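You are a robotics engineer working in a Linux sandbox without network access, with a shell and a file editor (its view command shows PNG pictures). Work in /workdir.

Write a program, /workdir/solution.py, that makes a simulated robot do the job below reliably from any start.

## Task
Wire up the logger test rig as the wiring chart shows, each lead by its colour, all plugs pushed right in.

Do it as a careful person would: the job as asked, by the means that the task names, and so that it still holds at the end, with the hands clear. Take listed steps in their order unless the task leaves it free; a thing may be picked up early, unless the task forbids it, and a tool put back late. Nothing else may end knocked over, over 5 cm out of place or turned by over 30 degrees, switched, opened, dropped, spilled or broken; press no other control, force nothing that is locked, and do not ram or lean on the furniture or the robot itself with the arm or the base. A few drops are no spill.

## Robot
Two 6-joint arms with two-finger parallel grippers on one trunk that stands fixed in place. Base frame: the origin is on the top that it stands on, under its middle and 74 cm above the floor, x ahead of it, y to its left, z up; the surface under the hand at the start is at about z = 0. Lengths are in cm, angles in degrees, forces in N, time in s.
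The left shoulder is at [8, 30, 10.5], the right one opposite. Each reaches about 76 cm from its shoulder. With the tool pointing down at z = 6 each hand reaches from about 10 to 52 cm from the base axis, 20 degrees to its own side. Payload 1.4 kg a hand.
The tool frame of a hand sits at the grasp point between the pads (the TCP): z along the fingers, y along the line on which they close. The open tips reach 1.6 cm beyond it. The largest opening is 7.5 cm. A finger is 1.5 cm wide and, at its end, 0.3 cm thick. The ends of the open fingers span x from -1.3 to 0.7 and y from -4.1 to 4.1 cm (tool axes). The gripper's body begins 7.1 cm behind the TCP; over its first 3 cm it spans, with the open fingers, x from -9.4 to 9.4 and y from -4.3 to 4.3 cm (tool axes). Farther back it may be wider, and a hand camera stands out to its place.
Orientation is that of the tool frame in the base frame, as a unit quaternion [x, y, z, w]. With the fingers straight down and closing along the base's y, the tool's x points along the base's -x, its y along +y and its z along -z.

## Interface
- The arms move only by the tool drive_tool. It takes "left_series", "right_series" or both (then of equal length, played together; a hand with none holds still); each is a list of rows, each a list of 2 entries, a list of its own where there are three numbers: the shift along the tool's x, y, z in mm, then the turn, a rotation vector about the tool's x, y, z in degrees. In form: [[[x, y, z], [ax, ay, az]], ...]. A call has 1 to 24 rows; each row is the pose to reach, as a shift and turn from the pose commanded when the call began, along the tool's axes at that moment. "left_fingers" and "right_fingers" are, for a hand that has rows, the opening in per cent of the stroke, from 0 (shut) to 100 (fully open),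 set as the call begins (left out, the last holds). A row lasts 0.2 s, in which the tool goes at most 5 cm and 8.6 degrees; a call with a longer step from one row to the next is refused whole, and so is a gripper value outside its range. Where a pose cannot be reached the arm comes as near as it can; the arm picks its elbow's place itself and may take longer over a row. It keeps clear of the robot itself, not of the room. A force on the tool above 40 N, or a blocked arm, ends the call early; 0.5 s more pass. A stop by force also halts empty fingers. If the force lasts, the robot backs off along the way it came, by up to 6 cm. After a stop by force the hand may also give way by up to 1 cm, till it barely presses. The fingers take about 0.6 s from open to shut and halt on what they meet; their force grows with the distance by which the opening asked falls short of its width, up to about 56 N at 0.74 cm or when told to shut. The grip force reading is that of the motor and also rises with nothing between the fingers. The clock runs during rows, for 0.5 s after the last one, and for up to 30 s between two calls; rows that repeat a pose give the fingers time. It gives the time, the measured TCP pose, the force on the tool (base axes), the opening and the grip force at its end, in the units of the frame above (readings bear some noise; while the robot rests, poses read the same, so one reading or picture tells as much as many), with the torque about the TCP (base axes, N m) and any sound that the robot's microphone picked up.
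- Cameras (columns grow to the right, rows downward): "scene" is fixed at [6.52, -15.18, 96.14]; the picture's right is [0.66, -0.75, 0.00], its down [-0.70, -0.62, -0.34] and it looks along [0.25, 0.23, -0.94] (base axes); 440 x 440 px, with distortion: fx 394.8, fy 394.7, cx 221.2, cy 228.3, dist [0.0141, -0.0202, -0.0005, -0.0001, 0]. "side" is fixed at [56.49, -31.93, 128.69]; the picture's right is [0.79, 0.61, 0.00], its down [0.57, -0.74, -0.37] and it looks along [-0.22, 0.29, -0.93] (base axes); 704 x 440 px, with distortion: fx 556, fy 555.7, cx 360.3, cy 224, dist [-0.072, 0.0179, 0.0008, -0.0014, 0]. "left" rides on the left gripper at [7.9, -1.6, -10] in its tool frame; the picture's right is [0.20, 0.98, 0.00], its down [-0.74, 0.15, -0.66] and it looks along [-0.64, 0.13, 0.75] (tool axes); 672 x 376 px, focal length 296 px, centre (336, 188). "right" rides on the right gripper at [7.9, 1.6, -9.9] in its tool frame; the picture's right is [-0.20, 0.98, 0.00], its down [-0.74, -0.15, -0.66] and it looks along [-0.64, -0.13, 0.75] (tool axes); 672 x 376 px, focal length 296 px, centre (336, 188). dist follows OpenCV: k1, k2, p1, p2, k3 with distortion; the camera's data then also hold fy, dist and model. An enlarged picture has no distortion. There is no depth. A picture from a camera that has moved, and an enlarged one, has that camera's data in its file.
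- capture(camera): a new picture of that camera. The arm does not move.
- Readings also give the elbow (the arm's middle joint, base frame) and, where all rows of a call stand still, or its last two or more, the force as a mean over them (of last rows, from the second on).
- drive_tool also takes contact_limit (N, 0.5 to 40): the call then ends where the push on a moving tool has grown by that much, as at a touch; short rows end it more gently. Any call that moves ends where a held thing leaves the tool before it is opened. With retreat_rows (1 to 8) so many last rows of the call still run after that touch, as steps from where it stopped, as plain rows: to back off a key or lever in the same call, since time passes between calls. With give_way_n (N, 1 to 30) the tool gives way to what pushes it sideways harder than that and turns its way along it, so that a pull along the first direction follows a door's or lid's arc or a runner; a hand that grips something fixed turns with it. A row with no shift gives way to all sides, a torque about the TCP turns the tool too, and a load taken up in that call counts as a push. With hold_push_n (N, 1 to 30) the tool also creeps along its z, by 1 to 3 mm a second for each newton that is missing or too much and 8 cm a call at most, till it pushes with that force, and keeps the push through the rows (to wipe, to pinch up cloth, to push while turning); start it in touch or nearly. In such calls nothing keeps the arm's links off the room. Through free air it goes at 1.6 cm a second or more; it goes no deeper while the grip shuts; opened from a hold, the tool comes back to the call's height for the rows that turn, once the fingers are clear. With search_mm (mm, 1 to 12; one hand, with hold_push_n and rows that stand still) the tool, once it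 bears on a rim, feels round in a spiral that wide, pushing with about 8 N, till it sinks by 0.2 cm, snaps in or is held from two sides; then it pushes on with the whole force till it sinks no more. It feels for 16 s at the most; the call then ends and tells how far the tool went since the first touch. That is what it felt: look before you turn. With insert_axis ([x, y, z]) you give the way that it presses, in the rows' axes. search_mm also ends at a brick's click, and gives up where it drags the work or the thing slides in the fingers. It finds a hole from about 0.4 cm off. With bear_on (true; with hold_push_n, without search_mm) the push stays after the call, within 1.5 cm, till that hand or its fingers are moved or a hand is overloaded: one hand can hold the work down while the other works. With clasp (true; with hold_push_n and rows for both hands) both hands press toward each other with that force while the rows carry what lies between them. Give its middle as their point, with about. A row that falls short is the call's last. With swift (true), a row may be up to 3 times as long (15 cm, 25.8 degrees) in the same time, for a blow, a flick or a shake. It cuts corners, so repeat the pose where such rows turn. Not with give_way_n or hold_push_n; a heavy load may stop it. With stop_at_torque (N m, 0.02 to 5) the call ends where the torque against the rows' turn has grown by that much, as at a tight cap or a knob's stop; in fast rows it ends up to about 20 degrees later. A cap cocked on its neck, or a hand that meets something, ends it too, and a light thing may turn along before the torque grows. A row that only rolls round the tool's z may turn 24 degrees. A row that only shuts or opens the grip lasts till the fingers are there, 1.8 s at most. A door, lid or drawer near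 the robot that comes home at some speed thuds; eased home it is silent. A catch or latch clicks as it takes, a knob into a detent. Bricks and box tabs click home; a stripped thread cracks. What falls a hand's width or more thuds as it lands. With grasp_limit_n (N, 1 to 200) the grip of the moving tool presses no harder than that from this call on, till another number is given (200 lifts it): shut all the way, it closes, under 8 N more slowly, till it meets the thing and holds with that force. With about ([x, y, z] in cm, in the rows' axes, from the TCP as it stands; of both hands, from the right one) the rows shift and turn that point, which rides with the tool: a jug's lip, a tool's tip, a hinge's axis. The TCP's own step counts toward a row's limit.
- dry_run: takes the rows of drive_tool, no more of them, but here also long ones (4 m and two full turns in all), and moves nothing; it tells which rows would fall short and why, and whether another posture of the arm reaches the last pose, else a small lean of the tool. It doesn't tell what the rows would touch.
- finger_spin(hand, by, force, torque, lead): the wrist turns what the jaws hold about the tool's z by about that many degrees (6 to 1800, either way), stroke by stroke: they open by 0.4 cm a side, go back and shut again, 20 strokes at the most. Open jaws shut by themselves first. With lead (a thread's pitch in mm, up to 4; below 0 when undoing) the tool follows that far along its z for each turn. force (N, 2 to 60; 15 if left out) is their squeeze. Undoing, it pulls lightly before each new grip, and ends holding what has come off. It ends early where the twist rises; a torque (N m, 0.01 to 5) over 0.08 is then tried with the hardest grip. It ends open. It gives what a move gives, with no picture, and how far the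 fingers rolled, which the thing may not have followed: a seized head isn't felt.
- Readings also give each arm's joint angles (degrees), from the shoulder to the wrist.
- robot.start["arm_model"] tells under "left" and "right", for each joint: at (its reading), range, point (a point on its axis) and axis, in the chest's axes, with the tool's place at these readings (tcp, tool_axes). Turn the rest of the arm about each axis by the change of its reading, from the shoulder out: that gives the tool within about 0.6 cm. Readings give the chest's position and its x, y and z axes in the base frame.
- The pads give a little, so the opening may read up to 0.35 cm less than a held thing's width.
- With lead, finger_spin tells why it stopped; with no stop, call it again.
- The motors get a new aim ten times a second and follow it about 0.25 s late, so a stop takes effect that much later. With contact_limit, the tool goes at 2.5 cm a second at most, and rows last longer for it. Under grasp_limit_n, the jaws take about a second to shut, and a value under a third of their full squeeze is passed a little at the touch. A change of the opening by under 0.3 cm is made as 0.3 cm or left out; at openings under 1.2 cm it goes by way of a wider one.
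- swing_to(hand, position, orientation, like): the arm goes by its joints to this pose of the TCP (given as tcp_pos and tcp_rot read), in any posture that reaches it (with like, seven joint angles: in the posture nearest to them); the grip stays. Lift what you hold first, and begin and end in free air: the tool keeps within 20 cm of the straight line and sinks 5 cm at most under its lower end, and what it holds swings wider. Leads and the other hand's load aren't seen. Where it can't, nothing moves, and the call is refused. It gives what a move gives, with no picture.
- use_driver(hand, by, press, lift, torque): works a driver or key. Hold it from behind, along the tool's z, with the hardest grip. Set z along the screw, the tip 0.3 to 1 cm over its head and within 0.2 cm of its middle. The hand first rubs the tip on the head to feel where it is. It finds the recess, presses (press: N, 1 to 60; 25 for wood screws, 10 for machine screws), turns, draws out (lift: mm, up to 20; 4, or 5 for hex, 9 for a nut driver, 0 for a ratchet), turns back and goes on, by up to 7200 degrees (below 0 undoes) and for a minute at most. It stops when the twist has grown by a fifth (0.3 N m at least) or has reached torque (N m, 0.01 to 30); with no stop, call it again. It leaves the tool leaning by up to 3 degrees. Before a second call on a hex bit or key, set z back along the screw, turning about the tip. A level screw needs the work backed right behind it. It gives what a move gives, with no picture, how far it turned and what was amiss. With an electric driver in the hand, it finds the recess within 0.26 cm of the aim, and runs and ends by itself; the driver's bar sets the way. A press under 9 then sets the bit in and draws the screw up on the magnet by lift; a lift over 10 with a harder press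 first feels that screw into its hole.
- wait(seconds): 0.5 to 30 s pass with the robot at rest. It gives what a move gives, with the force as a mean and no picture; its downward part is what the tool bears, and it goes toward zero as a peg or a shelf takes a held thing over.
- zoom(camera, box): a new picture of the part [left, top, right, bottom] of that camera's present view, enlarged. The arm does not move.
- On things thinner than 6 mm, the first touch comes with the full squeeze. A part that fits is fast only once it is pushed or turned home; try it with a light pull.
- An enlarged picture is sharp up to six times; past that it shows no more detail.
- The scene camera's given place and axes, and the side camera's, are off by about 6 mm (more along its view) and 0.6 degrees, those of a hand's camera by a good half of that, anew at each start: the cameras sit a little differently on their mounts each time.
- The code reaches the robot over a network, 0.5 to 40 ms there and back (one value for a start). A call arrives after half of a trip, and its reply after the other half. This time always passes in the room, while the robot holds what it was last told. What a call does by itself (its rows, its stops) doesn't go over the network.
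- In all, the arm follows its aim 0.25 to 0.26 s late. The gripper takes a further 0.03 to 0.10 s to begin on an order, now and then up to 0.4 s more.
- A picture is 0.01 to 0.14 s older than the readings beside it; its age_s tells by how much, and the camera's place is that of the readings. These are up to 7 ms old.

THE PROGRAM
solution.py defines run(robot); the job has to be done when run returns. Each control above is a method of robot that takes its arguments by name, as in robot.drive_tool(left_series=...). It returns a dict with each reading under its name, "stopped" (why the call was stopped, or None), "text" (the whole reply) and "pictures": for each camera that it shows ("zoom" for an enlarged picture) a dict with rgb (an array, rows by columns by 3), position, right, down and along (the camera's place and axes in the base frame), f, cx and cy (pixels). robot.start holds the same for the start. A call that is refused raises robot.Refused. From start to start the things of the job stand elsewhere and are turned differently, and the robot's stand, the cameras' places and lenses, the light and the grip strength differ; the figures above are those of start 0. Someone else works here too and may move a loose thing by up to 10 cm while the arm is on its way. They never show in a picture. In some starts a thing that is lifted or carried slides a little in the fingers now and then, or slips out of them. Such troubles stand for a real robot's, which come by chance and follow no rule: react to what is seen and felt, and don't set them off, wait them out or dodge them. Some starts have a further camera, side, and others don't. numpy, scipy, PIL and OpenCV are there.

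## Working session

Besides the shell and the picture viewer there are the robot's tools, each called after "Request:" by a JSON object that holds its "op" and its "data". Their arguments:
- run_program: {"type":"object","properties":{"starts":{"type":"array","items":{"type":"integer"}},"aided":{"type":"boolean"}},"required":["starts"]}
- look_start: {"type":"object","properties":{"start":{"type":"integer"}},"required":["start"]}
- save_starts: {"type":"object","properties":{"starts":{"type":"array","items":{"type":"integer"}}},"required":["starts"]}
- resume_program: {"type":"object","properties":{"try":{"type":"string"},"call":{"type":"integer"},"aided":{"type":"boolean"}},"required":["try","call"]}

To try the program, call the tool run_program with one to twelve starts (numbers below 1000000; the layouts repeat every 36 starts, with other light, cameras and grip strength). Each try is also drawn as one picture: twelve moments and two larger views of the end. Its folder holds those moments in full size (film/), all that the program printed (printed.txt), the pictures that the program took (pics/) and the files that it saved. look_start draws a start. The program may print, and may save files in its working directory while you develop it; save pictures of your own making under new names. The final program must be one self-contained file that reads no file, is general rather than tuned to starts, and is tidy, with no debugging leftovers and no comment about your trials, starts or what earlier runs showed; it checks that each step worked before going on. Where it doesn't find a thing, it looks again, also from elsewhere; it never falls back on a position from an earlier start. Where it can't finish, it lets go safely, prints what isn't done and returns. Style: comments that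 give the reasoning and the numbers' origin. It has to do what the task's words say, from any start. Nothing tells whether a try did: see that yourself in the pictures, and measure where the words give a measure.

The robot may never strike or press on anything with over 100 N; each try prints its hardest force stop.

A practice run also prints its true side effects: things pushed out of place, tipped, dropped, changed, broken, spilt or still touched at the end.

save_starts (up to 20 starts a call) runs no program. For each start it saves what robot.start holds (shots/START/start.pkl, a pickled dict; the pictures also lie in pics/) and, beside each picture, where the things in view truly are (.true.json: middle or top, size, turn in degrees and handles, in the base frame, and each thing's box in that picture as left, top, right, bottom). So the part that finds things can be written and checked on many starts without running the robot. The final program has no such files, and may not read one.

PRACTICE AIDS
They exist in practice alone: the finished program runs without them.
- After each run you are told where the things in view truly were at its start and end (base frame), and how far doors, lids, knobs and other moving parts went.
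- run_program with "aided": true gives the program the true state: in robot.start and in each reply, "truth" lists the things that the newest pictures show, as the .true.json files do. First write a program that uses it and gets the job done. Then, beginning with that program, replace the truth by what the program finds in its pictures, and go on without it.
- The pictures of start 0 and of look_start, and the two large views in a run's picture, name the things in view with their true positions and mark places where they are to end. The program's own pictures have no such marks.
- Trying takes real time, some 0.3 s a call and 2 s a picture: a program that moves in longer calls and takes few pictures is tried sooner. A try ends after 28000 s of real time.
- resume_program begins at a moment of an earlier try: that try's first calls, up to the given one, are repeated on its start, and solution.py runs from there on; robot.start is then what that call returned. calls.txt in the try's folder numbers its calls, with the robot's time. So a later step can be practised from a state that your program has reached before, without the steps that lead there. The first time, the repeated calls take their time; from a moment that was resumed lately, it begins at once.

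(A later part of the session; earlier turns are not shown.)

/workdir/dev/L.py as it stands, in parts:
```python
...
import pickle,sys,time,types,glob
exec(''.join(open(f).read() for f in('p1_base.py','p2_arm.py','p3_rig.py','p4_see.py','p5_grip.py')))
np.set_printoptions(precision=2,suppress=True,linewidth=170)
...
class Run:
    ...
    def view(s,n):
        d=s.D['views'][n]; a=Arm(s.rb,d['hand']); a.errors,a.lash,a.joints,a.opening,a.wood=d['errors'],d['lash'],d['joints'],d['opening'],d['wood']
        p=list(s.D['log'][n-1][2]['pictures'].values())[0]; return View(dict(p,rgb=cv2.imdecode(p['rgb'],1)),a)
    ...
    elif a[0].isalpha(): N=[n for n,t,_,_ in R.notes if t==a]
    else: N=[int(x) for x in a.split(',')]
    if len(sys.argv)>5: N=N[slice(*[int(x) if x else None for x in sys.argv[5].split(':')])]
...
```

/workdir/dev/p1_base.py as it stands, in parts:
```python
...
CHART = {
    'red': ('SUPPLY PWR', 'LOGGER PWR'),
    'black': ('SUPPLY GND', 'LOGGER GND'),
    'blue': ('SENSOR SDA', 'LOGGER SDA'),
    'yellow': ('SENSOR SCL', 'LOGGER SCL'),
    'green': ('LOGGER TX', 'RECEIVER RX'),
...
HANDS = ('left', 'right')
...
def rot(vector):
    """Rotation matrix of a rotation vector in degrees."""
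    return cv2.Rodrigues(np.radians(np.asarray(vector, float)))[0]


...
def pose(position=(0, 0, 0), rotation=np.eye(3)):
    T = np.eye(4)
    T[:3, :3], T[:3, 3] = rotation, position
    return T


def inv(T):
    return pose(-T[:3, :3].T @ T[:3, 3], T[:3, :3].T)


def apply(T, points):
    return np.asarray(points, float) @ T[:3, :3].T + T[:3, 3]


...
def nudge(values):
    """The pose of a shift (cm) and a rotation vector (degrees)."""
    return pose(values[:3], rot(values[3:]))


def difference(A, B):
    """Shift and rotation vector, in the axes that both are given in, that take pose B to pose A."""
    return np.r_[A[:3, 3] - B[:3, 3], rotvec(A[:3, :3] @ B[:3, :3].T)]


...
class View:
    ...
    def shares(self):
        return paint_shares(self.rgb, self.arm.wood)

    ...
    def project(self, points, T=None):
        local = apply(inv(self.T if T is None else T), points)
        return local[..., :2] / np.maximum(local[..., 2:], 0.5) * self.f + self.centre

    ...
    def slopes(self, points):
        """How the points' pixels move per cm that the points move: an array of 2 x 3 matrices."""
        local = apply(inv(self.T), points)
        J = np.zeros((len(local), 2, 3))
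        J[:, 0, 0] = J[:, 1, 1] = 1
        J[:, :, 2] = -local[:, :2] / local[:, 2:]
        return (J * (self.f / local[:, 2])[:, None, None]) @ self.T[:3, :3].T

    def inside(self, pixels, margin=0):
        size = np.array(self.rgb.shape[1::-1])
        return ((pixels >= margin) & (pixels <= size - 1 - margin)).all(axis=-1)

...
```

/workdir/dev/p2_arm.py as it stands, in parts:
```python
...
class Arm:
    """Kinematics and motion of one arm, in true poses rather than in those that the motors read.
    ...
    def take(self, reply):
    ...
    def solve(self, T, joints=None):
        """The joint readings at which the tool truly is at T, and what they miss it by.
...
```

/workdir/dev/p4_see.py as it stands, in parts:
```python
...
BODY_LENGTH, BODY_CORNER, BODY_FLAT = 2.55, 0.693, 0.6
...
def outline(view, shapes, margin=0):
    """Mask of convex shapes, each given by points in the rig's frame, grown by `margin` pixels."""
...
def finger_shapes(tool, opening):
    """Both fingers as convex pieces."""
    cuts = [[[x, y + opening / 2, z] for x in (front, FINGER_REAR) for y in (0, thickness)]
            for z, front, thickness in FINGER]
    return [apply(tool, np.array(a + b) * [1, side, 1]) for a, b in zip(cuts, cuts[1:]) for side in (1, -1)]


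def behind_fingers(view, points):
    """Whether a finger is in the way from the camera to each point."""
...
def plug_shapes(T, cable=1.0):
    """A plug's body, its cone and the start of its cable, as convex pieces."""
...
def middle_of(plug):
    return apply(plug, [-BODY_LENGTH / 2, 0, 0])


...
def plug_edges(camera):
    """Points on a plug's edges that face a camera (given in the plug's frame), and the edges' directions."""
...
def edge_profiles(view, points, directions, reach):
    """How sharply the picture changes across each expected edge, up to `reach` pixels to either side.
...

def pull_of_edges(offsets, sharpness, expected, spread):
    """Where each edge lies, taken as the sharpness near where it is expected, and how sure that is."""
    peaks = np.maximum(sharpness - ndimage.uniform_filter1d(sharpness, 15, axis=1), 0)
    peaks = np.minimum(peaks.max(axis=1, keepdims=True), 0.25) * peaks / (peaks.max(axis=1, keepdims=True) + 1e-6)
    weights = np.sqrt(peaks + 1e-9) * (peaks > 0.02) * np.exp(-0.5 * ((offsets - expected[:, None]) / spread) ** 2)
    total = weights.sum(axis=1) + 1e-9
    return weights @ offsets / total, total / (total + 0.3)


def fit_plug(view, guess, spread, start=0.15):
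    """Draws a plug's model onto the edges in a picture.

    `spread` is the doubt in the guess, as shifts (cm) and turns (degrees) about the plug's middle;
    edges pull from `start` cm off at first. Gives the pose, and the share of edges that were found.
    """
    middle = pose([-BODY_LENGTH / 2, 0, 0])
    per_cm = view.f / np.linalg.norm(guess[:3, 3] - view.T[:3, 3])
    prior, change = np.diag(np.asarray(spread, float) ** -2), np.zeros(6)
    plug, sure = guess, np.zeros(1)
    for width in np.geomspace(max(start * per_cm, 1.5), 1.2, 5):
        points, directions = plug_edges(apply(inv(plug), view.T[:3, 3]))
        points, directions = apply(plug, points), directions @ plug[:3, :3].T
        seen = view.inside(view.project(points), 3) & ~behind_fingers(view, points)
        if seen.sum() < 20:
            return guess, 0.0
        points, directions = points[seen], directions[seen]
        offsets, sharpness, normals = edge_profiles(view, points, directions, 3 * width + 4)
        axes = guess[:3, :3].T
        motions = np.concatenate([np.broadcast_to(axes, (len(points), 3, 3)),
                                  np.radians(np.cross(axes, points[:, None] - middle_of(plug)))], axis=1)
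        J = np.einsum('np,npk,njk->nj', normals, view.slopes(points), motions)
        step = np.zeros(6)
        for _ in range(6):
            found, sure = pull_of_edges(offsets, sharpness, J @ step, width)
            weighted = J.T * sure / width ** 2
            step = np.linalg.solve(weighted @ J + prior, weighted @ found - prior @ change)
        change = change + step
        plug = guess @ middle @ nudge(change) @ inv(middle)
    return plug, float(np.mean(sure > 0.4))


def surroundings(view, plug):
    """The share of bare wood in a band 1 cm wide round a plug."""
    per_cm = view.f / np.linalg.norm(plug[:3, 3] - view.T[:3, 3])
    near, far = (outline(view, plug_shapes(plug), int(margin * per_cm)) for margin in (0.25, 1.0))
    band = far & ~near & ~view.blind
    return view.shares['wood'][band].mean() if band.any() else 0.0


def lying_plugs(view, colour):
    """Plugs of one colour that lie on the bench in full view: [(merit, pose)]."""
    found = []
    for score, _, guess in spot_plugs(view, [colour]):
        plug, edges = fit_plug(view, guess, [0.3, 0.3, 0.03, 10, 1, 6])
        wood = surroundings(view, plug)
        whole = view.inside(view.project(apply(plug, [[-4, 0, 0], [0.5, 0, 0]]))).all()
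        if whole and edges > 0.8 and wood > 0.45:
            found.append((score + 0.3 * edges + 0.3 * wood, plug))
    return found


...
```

View /workdir/dev/v/a.png

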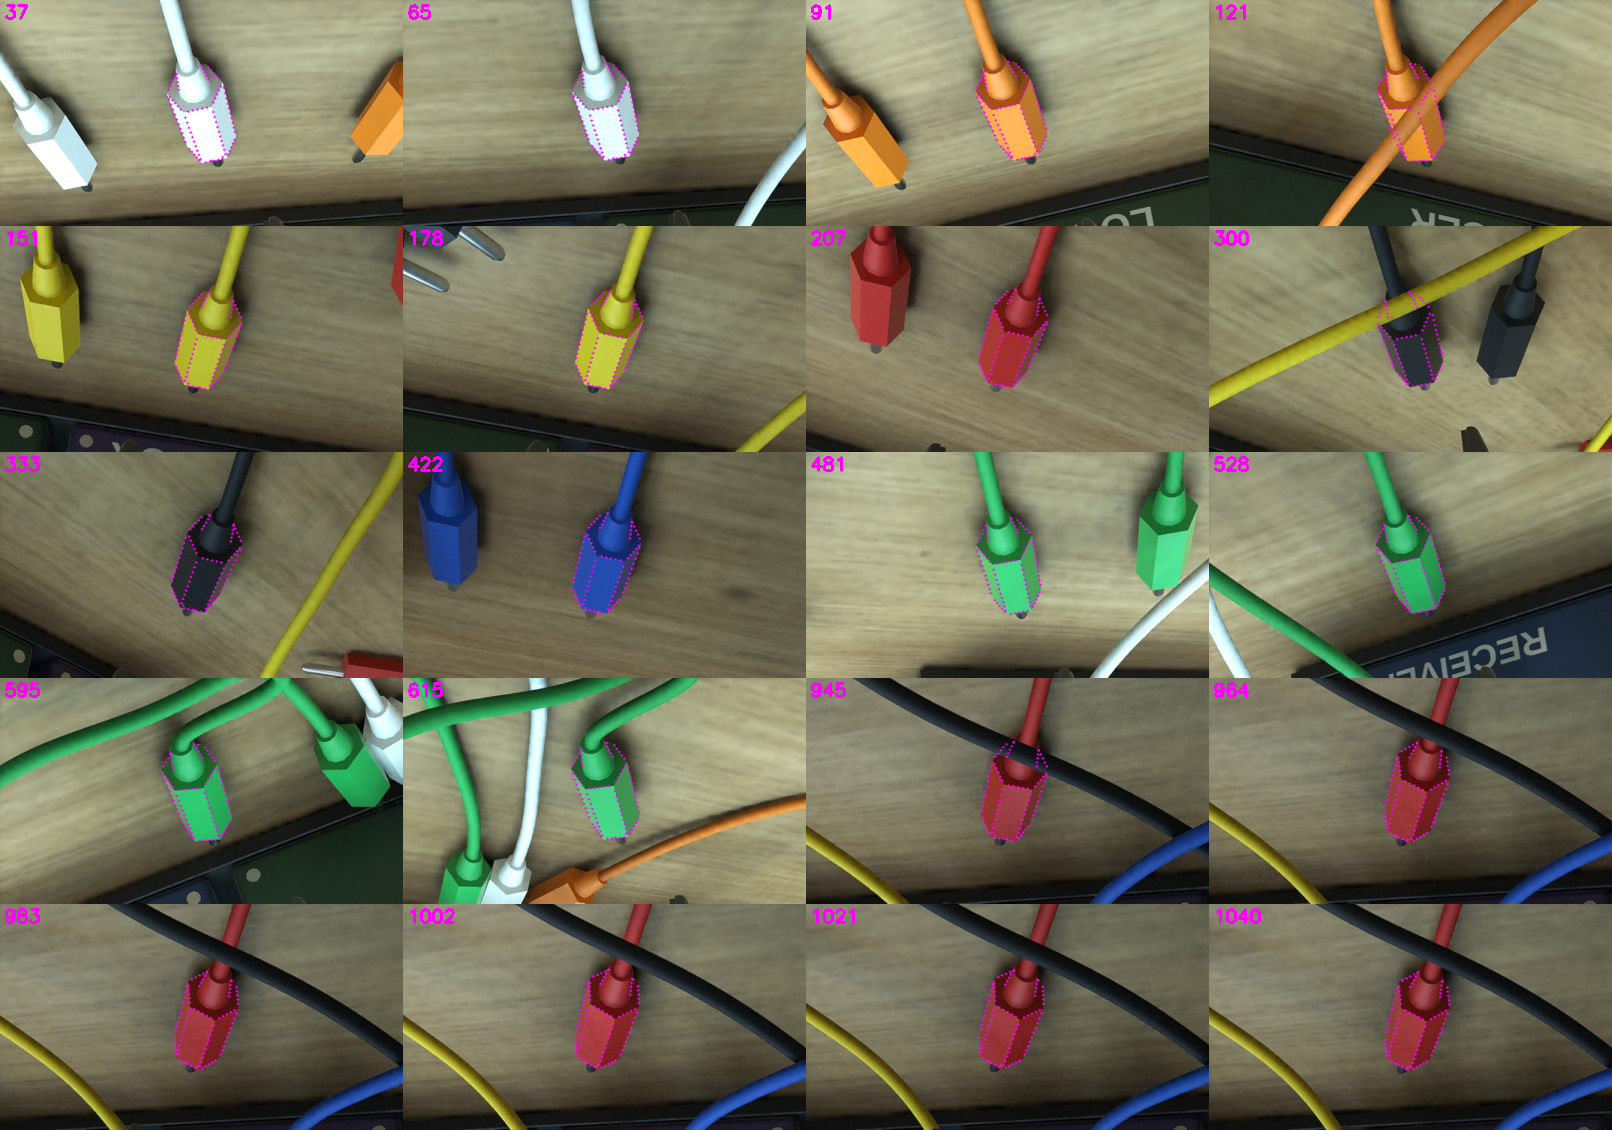

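```bash
cd /workdir/dev; ls ../runs/015_start17/film; python3 L.py 015_start17 3 0.8 112,117,120,197,293,524,527,543,591
```

```text
00_0s.png
01_52s.png
02_114s.png
03_180s.png
04_281s.png
05_431s.png
06_658s.png
07_812s.png
08_1002s.png
09_1238s.png
10_1608s.png
11_1930s.pngTraceback (most recent call last):
  File "/workdir/dev/L.py", line 27, in <module>
    mont([R.picture(n) for n in N],int(sys.argv[2]),'v/a.png',float(sys.argv[3]),N)
          ~~~~~~~~~^^^
  File "/workdir/dev/L.py", line 13, in picture
    v=s.view(n); im=v.rgb[...,::-1].copy()
  File "/workdir/dev/L.py", line 10, in view
    d=s.D['views'][n]; a=Arm(s.rb,d['hand']); a.errors,a.lash,a.joints,a.opening,a.wood=d['errors'],d['lash'],d['joints'],d['opening'],d['wood']
      ~~~~~~~~~~~~^^^
KeyError: 112
```

View /workdir/dev/v/a.png

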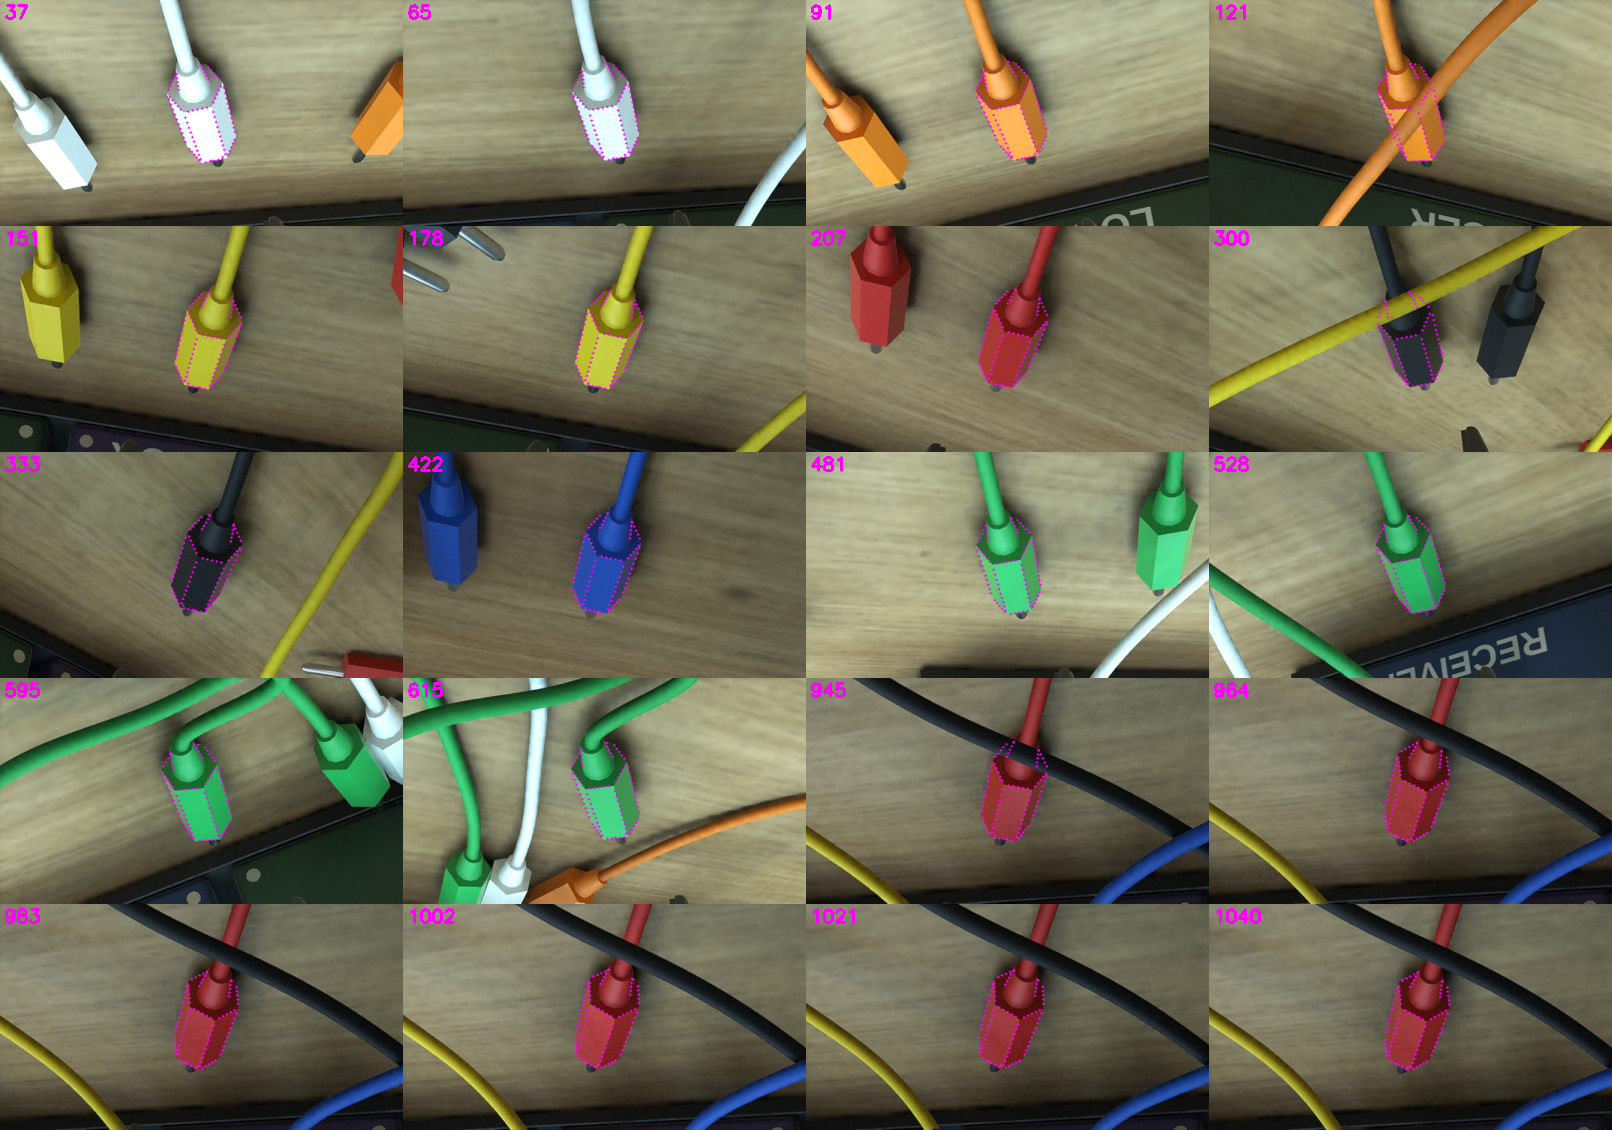

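```bash
cd /workdir/dev; sed -i "s/else: N=\[int(x) for x in a.split(',')\]/else: N=[min(R.calls,key=lambda c:abs(c-int(x))) for x in a.split(',')]/" L.py; python3 L.py 015_start17 3 0.75 117,133,293,476,524,527,538,543,591 && grep "^5[2-5][0-9] " ../runs/015_start17/notes.txt | cut -c1-100
```

```text
522 inspect RECEIVER RX 1.28 0.96 1.0 [0.96 0.95 0.64 0.55]
525 plan right 35 1.75 0 0 True
528 plan right 35 1.75 0 0 True
528 hover [ -2.89 -19.12   0.63] -15.05 [2.45 2.45]
537 grip 0.95 [ 0.2  -0.02 -0.03  0.79  0.6   2.11]
537 room 0.19 0
540 grip 0.98 [-0.04 -0.    0.01 -0.31 -0.02 -0.4 ]
545 tap [ -1.42 -10.39  -1.01]
548 grip 1.00 [-0.04 -0.    0.01 -0.34  0.06 -0.63]
553 tap [-1.91 -6.91 -1.21]
556 grip 0.97 [ 0.06 -0.07 -0.1  -1.22 -0.14 -0.7 ]
```

View /workdir/dev/v/a.png

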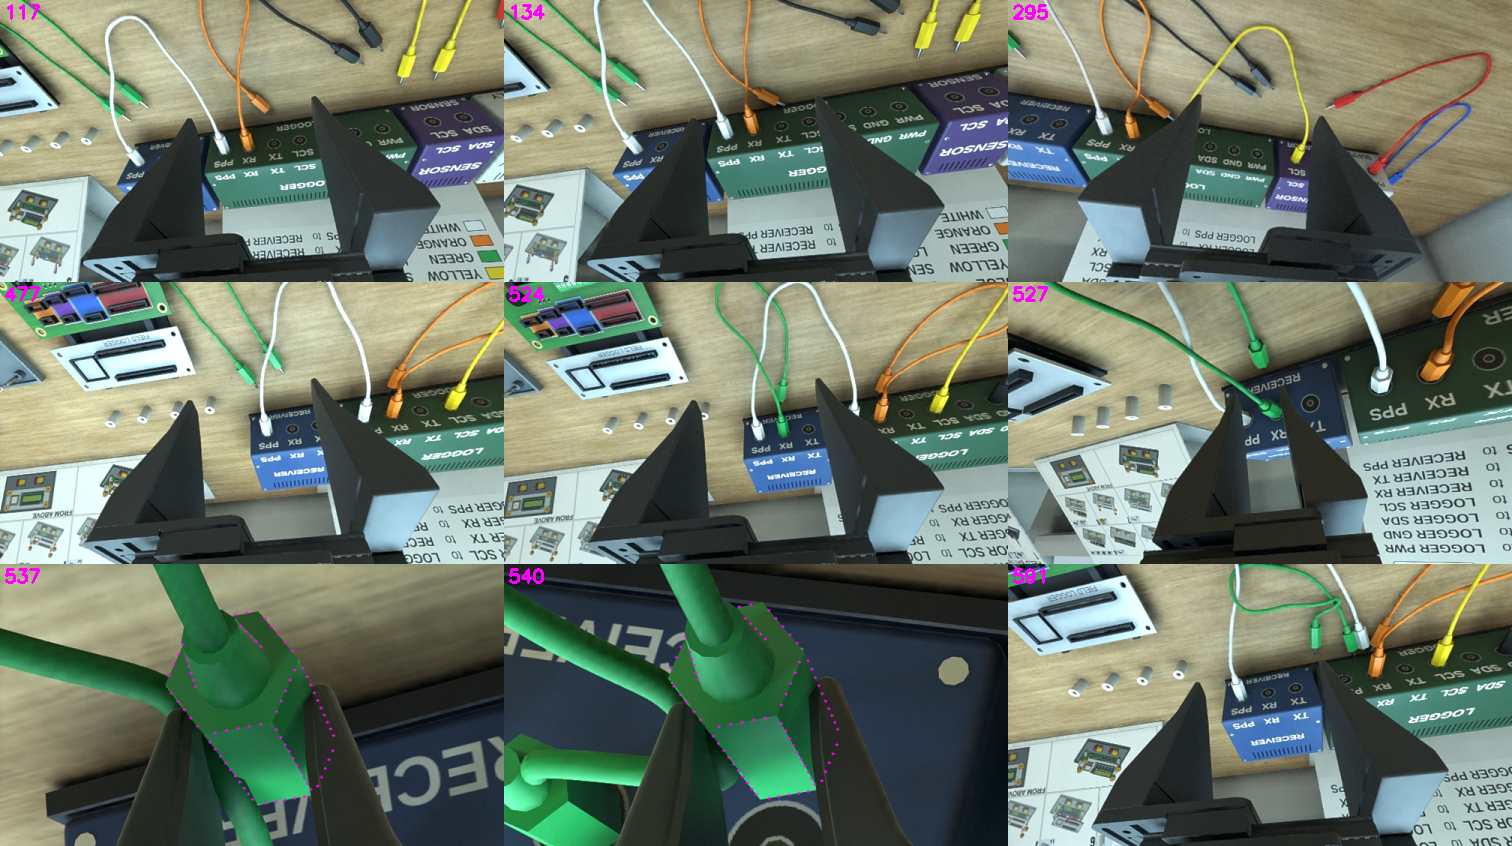

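```bash
cd /workdir/dev
cat > t_b.py <<'E'
from L import *
for name in('015_start0','015_start17'):
    R=Run(name); log=R.D['log']; arms={h:Arm(R.rb,h) for h in HANDS}; P=[l.split() for l in open(R.dir+'/notes.txt')]
    want={int(p[0]) for p in P if p[1]=='push' and int(p[2])>=13 or 'blocked;' in p or 'blocked' in p}; k=0
    for i,(n,kw,r) in enumerate(log,1):
        if not isinstance(r,dict) or 'left_tcp_pos' not in r or n in('zoom','capture'): continue
        for h,a in arms.items():
            before=a.read; a.take(r)
            if n=='swing_to' and kw['hand']==h: a.aim=pose(kw['position'],Rotation.from_quat(kw['orientation']).as_matrix())
            if h+'_series' in kw:
                s,t=kw[h+'_series'][-1]; a.aim=a.aim@pose(np.array(s)/10,rot(t)); d=difference(a.aim,before)
                if i in want and k<16: k+=1; print(i,h,'step %.2f'%(np.linalg.norm(s)/10),'lag before %.2f cm %.1f deg'%(np.linalg.norm(d[:3]),np.linalg.norm(d[3:])),'moved %.2f'%np.linalg.norm(difference(a.read,before)[:3]),r[h+'_force'],r.get('heard',''),(r['stopped'] or '')[:60])
                if r['stopped'] or 'out of reach' in r['text']: a.aim=a.read
E
python3 t_b.py; python3 L.py 015_start0 4 0.6 65,153,203,205,206,219,220,232,253,262,265,273
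```

```text
53 left step 2.65 lag before 10.21 cm 21.6 deg moved 0.11 [-15.2, 1.2, -1.2]  
54 left step 1.52 lag before 11.58 cm 24.5 deg moved 0.42 [-15.1, 0.4, -0.3] snap 
55 left step 1.11 lag before 12.22 cm 26.5 deg moved 0.50 [1.6, -1.1, -2.8]  stopped in row 3 (left hand): the arm was blocked; the comma
67 left step 2.28 lag before 9.51 cm 20.1 deg moved 0.06 [-16.0, 0.3, 1.7]  
68 left step 1.54 lag before 10.98 cm 23.2 deg moved 0.05 [-19.9, 1.0, 0.1]  
69 left step 1.50 lag before 12.39 cm 26.4 deg moved 0.07 [-18.9, 0.8, 0.8]  
70 left step 1.45 lag before 13.73 cm 29.4 deg moved 0.04 [-22.9, 2.6, -0.2]  
106 left step 2.07 lag before 8.53 cm 18.0 deg moved 0.51 [-15.2, 1.5, -1.1] snap 
107 left step 1.59 lag before 9.47 cm 20.6 deg moved 0.04 [-12.9, 1.4, -1.9]  
143 left step 2.41 lag before 10.44 cm 20.8 deg moved 0.58 [-14.2, 0.4, -2.6] snap 
144 left step 1.79 lag before 11.75 cm 23.5 deg moved 0.21 [3.0, -0.5, -3.5]  stopped in row 3 (left hand): the arm was blocked (hand on s
155 left step 2.43 lag before 9.70 cm 19.7 deg moved 0.18 [-13.1, 1.1, -3.5]  
156 left step 1.62 lag before 11.22 cm 22.8 deg moved 0.18 [-15.1, 0.4, -2.0]  
157 left step 1.73 lag before 12.74 cm 26.1 deg moved 0.74 [1.8, 0.0, -3.6]  stopped in row 3 (left hand): the arm was blocked; the comma
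211 left step 2.11 lag before 8.89 cm 19.3 deg moved 0.08 [-18.3, 1.6, 3.4]  
212 left step 0.93 lag before 9.70 cm 21.7 deg moved 0.02 [-19.0, 0.7, 2.7]  
52 right step 2.40 lag before 9.51 cm 20.4 deg moved 0.51 [-14.6, 0.1, 1.1] snap 
53 right step 1.09 lag before 10.04 cm 22.6 deg moved 0.04 [-13.6, 0.5, 0.1]  
78 right step 2.75 lag before 10.61 cm 21.7 deg moved 0.49 [-15.3, -1.1, -1.6] snap 
79 right step 1.32 lag before 11.52 cm 23.7 deg moved 0.05 [-17.0, -0.2, -2.0]  
107 right step 2.17 lag before 8.98 cm 19.7 deg moved 0.12 [-15.8, -2.0, -0.2]  
108 right step 1.05 lag before 9.91 cm 22.5 deg moved 0.43 [-17.1, -1.9, -0.2] snap 
109 right step 1.43 lag before 10.77 cm 24.2 deg moved 0.04 [-14.8, -1.4, -1.9]  
165 left step 2.37 lag before 9.32 cm 20.2 deg moved 0.49 [-14.5, 2.5, -0.9] snap 
166 left step 1.44 lag before 10.18 cm 22.0 deg moved 0.06 [-12.7, 1.4, -3.5]  
191 left step 1.92 lag before 8.07 cm 17.3 deg moved 0.17 [-13.5, 0.5, -0.6]  
192 left step 1.41 lag before 9.31 cm 20.6 deg moved 0.43 [-15.3, -1.3, 0.3] snap 
193 left step 1.11 lag before 9.77 cm 21.9 deg moved 0.02 [-15.9, 1.4, -2.8]  
221 left step 2.67 lag before 10.50 cm 21.6 deg moved 0.45 [-15.7, -0.3, -0.7] snap 
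222 left step 1.59 lag before 11.64 cm 24.0 deg moved 0.44 [1.9, -0.5, -2.2]  stopped in row 3 (left hand): the arm was blocked; the comma
234 left step 2.37 lag before 9.76 cm 19.9 deg moved 0.32 [2.6, -0.2, -1.4]  stopped in row 3 (left hand): the arm was blocked; the comma
246 left step 2.35 lag before 9.60 cm 19.4 deg moved 0.10 [-15.1, 0.2, -0.6]  
```

View /workdir/dev/v/a.png

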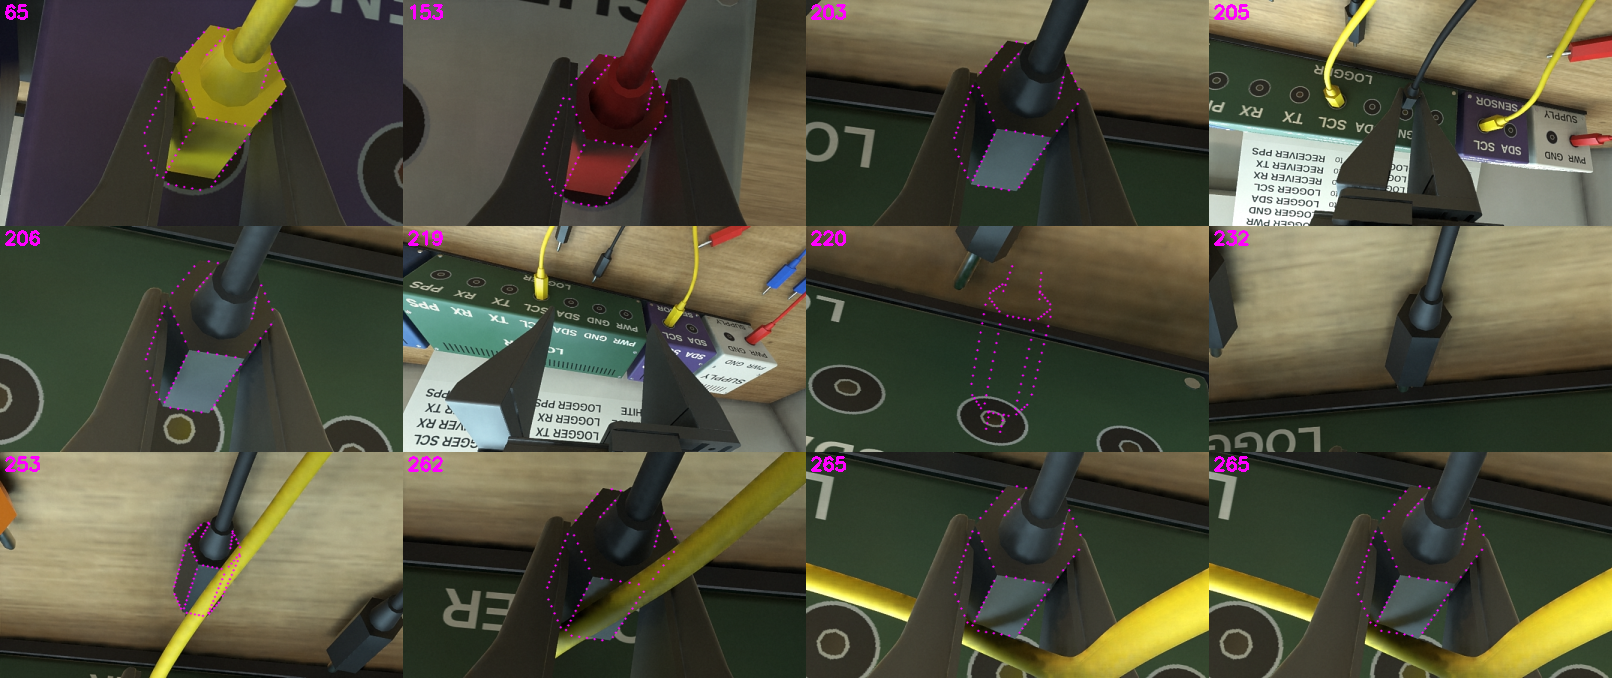

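```bash
cd /workdir/dev; cat > t_b.py <<'E'
from L import *
B=[];F=[]
for name in('015_start0','015_start17'):
    R=Run(name); log=R.D['log']; arms={h:Arm(R.rb,h) for h in HANDS}; t0=0
    for i,(n,kw,r) in enumerate(log,1):
        if not isinstance(r,dict) or 'left_tcp_pos' not in r or n in('zoom','capture'): continue
        for h,a in arms.items():
            before=a.joints; a.take(r)
            if n=='swing_to' and kw['hand']==h: a.aim=pose(kw['position'],Rotation.from_quat(kw['orientation']).as_matrix())
            if h+'_series' in kw:
                s,t=kw[h+'_series'][-1]; a.aim=a.aim@pose(np.array(s)/10,rot(t))
                if len(kw[h+'_series'])==3 and np.linalg.norm(difference(a.aim,a.read)[:3])>8:
                    a.errors=np.zeros(21); a.lash=0; q,m=a.solve(a.aim); (B if r['stopped'] else F).append((i,q-before,r['time_s']-t0))
                if r['stopped'] or 'out of reach' in r['text']: a.aim=a.read
        t0=r['time_s']
for x in B[:9]: print('B',*x)
for x in sorted(F,key=lambda x:-abs(x[1]).max())[:7]: print('ok',*x)
E
python3 t_b.py
```

```text
B 55 [ -0.83  -1.36  -3.16 -21.51   4.48  -0.22] 1.6000000000000014
B 144 [  0.11  -0.52  -4.84 -18.11  -0.92  -0.94] 1.6000000000000227
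B 157 [ -0.07  -0.43  -4.89 -20.78  -0.32   0.87] 1.700000000000017
B 562 [ -2.19  -0.69  -4.08 -20.3    9.52  -0.9 ] 1.6999999999999318
B 222 [  0.04  -0.78  -4.02 -19.17   1.5    0.14] 1.5999999999999943
B 234 [ -0.14  -0.11  -3.64 -16.09   0.95  -0.03] 1.6000000000000227
B 248 [ -0.7   -0.21  -4.48 -20.94   1.68   0.07] 1.6999999999999886
B 262 [  0.02  -0.1   -4.68 -20.83   1.55   0.15] 1.599999999999966
B 277 [ -0.39   0.04  -4.29 -24.87   1.54   0.56] 1.6999999999999886
ok 404 [ -0.85   0.54  -3.56 -24.33   3.23  -0.12] 1.1999999999999886
ok 70 [ -1.59   0.14  -4.76 -23.92   4.77   0.99] 1.0999999999999943
ok 437 [ -0.81   0.89  -3.59 -23.85   3.05  -0.24] 1.1000000000000227
ok 214 [ -3.13   0.45  -3.08 -22.88   8.03   0.26] 1.1999999999999886
ok 456 [ -2.05   0.19  -3.73 -22.85   5.87   0.34] 1.1000000000000227
ok 528 [ -3.33   0.31  -4.25 -22.44  10.11  -0.56] 1.1000000000000227
ok 276 [ -0.33   0.17  -3.98 -22.15   1.27   0.62] 1.1000000000000227
```

```bash
cd /workdir/dev; python3 - <<'E'
s=open('p4_see.py').read()
a=s.index("def pull_of_edges"); b=s.index("def surroundings")
s=s[:a]+'''def pull_of_edges(offsets, sharpness, expected, spread):
    """Where each edge lies, taken as the sharpness near where it is expected, and how strong it is there."""
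    peaks = np.maximum(sharpness - ndimage.uniform_filter1d(sharpness, 15, axis=1), 0)
    peaks = np.minimum(peaks.max(axis=1, keepdims=True), 0.25) * peaks / (peaks.max(axis=1, keepdims=True) + 1e-6)
    weights = np.sqrt(peaks + 1e-9) * (peaks > 0.02) * np.exp(-0.5 * ((offsets - expected[:, None]) / spread) ** 2)
    total = weights.sum(axis=1) + 1e-9
    return weights @ offsets / total, total


def edge_terms(view, plug, axes, width):
    """For the edges of a plug that a view shows: how they move with the plug, and their profiles."""
    points, directions = plug_edges(apply(inv(plug), view.T[:3, 3]))
    points, directions = apply(plug, points), directions @ plug[:3, :3].T
    seen = view.inside(view.project(points), 3) & ~behind_fingers(view, points)
    if seen.sum() < 20:
        return None
    points, directions = points[seen], directions[seen]
    offsets, sharpness, normals = edge_profiles(view, points, directions, 3 * width + 4)
    motions = np.concatenate([np.broadcast_to(axes, (len(points), 3, 3)),
                              np.radians(np.cross(axes, points[:, None] - middle_of(plug)))], axis=1)
    return np.einsum('np,npk,njk->nj', normals, view.slopes(points), motions), offsets, sharpness, width


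def fit_plug(views, guess, spread, start=0.15):
    """Draws a plug's model onto the edges in some pictures.

    `spread` is the doubt in the guess, as shifts (cm) and turns (degrees) about the plug's middle;
    edges pull from `start` cm off at first. Gives the pose, and how well the edges agree (0 to 1).
    """
    middle = pose([-BODY_LENGTH / 2, 0, 0])
    prior, change, plug = np.diag(np.asarray(spread, float) ** -2), np.zeros(6), guess
    firsts = [max(start * view.f / np.linalg.norm(guess[:3, 3] - view.T[:3, 3]), 1.5) for view in views]
    for widths in np.geomspace(firsts, 1.2, 5):
        terms = [edge_terms(view, plug, guess[:3, :3].T, width) for view, width in zip(views, widths)]
        if not any(terms):
            return guess, 0.0
        step = np.zeros(6)
        for _ in range(6):
            H, g, strengths = prior, -prior @ change, []
            for J, offsets, sharpness, width in filter(None, terms):
                found, strength = pull_of_edges(offsets, sharpness, J @ step, width)
                weighted = J.T * strength / (strength + 0.3) / width ** 2
                H, g, strengths = H + weighted @ J, g + weighted @ found, np.r_[strengths, strength]
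            step = np.linalg.solve(H, g)
        change = change + step
        plug = guess @ middle @ nudge(change) @ inv(middle)
    return plug, float(np.mean(np.minimum(strengths / 1.5, 1)))


def colour_match(view, colour, plug):
    """The share of a colour on what is seen of a plug's body, and in a narrow band round it."""
    per_cm = view.f / np.linalg.norm(plug[:3, 3] - view.T[:3, 3])
    fingers = outline(view, finger_shapes(view.T @ inv(view.arm.camera_on_tool), view.opening))
    shapes = plug_shapes(plug)
    body = outline(view, shapes[:1]) & ~fingers
    band = outline(view, shapes[:1], int(0.2 * per_cm) + 2) & ~outline(view, shapes, 1) & ~fingers
    return [view.shares[colour][part].mean() if part.any() else 0.0 for part in (body, band)]


'''+s[b:]
s=s.replace("fit_plug(view, guess, [0.3, 0.3, 0.03, 10, 1, 6])","fit_plug([view], guess, [0.3, 0.3, 0.03, 10, 1, 6])")
open('p4_see.py','w').write(s)
E
cat > t_q.py <<'E'
from L import *
for name in('015_start0','015_start17'):
    R=Run(name); seen=0
    for n,tag,T,p in R.notes:
        if n>700 or tag=='grip' and (name[-2:]=='17' and n%3): continue
        v=R.view(n); v.T=T
        sp={'grip':[.3,.1,.2,20,5,1.5],'hover':[.3,.3,.03,10,1,6],'inspect':[.25,.04,.04,20,1.5,1.5]}[tag]
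        p2,e=fit_plug([v],p,sp,.03); c=max(CHART,key=lambda c:colour_match(v,c,p2)[0]); m=colour_match(v,c,p2)
        o=[]
        if tag=='grip':
            for dx,dz,pi in((.5,0,0),(-.5,0,0),(0,.25,0),(0,-.25,0),(0,0,10),(0,0,-10)):
                p3,e3=fit_plug([v],p2@nudge([dx,0,dz,0,pi,0]),sp); d=np.linalg.norm(apply(p3,[1.35,0,0])-apply(p2,[1.35,0,0]))
                if d>.15: m3=colour_match(v,c,p3); o.append('%.2f/%.2f'%(e3,m3[0]-m3[1]))
        print(n,tag[0],c[:3],'%.2f %.2f %.2f'%(e,*m),*o[:3],end=' | ')
    print()
E
python3 t_q.py
```

```text
38 h yel 0.98 1.00 0.01 | 43 g yel 0.87 0.98 0.00 0.33/0.61 | 46 g yel 0.89 0.97 0.00 0.60/0.95 | 65 g yel 0.82 0.92 0.00 0.40/0.37 | 76 i yel 0.91 1.00 0.03 | 82 h yel 0.99 1.00 0.01 | 95 g yel 0.88 0.98 0.00 0.52/0.74 | 98 g yel 0.87 1.00 0.00 0.73/0.93 0.50/0.59 0.47/0.83 | 113 i yel 0.93 0.89 0.02 | 119 h red 0.96 0.96 0.00 | 132 g red 0.91 0.96 0.00 0.54/0.72 | 135 g red 0.85 0.88 0.00 0.58/0.75 0.53/0.37 | 153 g red 0.81 0.86 0.00 0.59/0.22 0.52/0.86 | 196 h bla 0.96 0.84 0.07 | 203 g bla 0.91 0.94 0.36 0.57/0.19 | 206 g bla 0.90 0.83 0.64 0.49/0.33 0.42/0.15 | 220 i bla 0.25 0.57 0.50 | 253 h bla 0.72 0.59 0.03 | 262 g bla 0.75 0.69 0.29 0.35/-0.17 | 265 g bla 0.82 0.82 0.69 0.69/0.06 0.51/0.42 | 282 i bla 0.20 0.40 0.38 | 333 h bla 0.95 0.92 0.43 | 344 g bla 0.74 0.54 0.53 0.46/0.01 0.33/-0.06 | 347 g bla 0.42 0.61 0.59 0.40/0.01 0.37/-0.05 0.42/0.01 | 364 i bla 0.34 0.62 0.54 | 373 h bla 0.67 0.94 0.54 | 384 h blu 0.86 0.70 0.00 | 390 g blu 0.83 0.65 0.00 0.43/0.71 | 393 g blu 0.89 0.98 0.01 | 410 i bla 0.31 0.33 0.41 | 416 h blu 0.99 0.91 0.00 | 425 g blu 0.90 0.92 0.02 0.48/0.27 | 428 g blu 0.87 0.97 0.01 0.52/0.59 | 443 i blu 0.39 0.54 0.05 | 510 h whi 0.96 0.92 0.01 | 515 g whi 0.95 0.72 0.05 0.44/0.48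 | 518 g whi 0.93 0.74 0.01 0.31/0.40 0.61/0.68 | 534 i bla 0.38 0.89 0.81 | 546 h whi 0.95 0.92 0.00 | 551 g whi 0.89 0.68 0.00 0.41/0.50 | 554 g whi 0.90 0.71 0.02 0.35/0.47 | 597 h ora 0.95 0.99 0.01 | 610 g ora 0.90 0.94 0.01 0.41/0.37 | 613 g ora 0.85 0.94 0.01 0.30/0.42 | 630 i bla 0.28 0.75 0.67 | 636 h ora 0.92 1.00 0.09 | 649 g ora 0.90 0.93 0.02 0.32/0.40 | 652 g ora 0.87 0.92 0.01 0.35/0.42 | 669 i bla 0.31 0.72 0.66 | 675 h ora 0.91 1.00 0.04 | 688 g ora 0.85 0.93 0.01 0.34/0.50 | 691 g ora 0.85 0.93 0.01 0.35/0.49 | 
37 h whi 0.96 0.95 0.01 | 42 g whi 0.77 0.79 0.00 0.32/0.64 | 45 g whi 0.82 0.88 0.03 0.34/0.48 | 59 i whi 0.92 0.97 0.04 | 65 h whi 0.96 0.95 0.00 | 85 i whi 0.92 0.96 0.04 | 91 h ora 0.97 1.00 0.01 | 115 i ora 0.89 1.00 0.02 | 121 h ora 0.79 1.00 0.24 | 151 h yel 0.98 1.00 0.01 | 156 g yel 0.89 0.95 0.00 0.43/0.34 | 159 g yel 0.90 0.95 0.09 0.51/0.63 | 172 i yel 0.89 0.99 0.02 | 178 h yel 0.98 1.00 0.01 | 183 g yel 0.89 0.95 0.00 0.43/0.38 | 186 g yel 0.89 0.96 0.00 0.49/0.66 | 200 i yel 0.89 0.96 0.02 | 207 h red 0.97 0.96 0.00 | 258 g red 0.86 0.80 0.06 0.77/0.77 0.50/0.25 0.84/0.77 | 300 h bla 0.78 0.58 0.07 | 309 g bla 0.78 0.79 0.02 0.54/0.81 | 312 g bla 0.88 0.83 0.84 0.35/0.30 0.44/-0.00 | 327 i bla 0.71 0.98 0.69 | 333 h bla 0.92 0.87 0.07 | 345 g bla 0.87 0.91 0.33 0.44/0.12 | 348 g bla 0.81 0.95 0.91 0.54/0.11 0.41/0.03 | 381 g bla 0.76 0.95 0.95 0.52/0.05 | 396 g bla 0.85 0.95 0.95 0.54/0.07 | 422 h blu 0.96 0.93 0.00 | 429 g blu 0.86 0.82 0.00 0.39/0.48 | 432 g blu 0.86 0.96 0.01 0.50/0.56 | 462 i blu 0.91 1.00 0.06 | 481 h gre 0.98 0.99 0.00 | 489 g gre 0.84 0.99 0.00 | 492 g gre 0.85 0.99 0.00 0.67/0.98 | 507 g gre 0.87 0.99 0.00 0.57/0.75 | 522 i gre 0.91 1.00 0.02 | 528 h gre 0.95 0.99 0.00 | 537 g gre 0.89 0.98 0.27 0.50/0.43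 | 540 g gre 0.94 0.99 0.14 0.54/0.55 0.58/0.75 | 564 g gre 0.83 0.98 0.11 0.59/0.69 | 595 h gre 0.97 0.99 0.01 | 603 g gre 0.92 0.99 0.18 0.43/0.36 0.59/0.75 | 615 h gre 0.95 0.99 0.01 | 621 g gre 0.92 0.97 0.20 0.39/0.36 0.32/0.69 | 624 g gre 0.92 0.99 0.19 0.46/0.37 0.61/0.74 | 648 i gre 0.92 1.00 0.06 | 651 i whi 0.91 0.97 0.06 | 654 i bla 0.35 0.80 0.77 | 657 i bla 0.35 0.70 0.66 | 660 i bla 0.32 0.88 0.81 | 663 i ora 0.86 1.00 0.05 | 666 i gre 0.91 1.00 0.07 | 669 i yel 0.89 0.99 0.02 | 673 i bla 0.33 0.72 0.65 | 676 i bla 0.78 0.98 0.73 | 679 i bla 0.41 0.76 0.58 | 682 i yel 0.92 1.00 0.02 | 685 i blu 0.91 1.00 0.06 | 688 i bla 0.87 0.98 0.78 | 691 i red 0.90 1.00 0.07 | 
```

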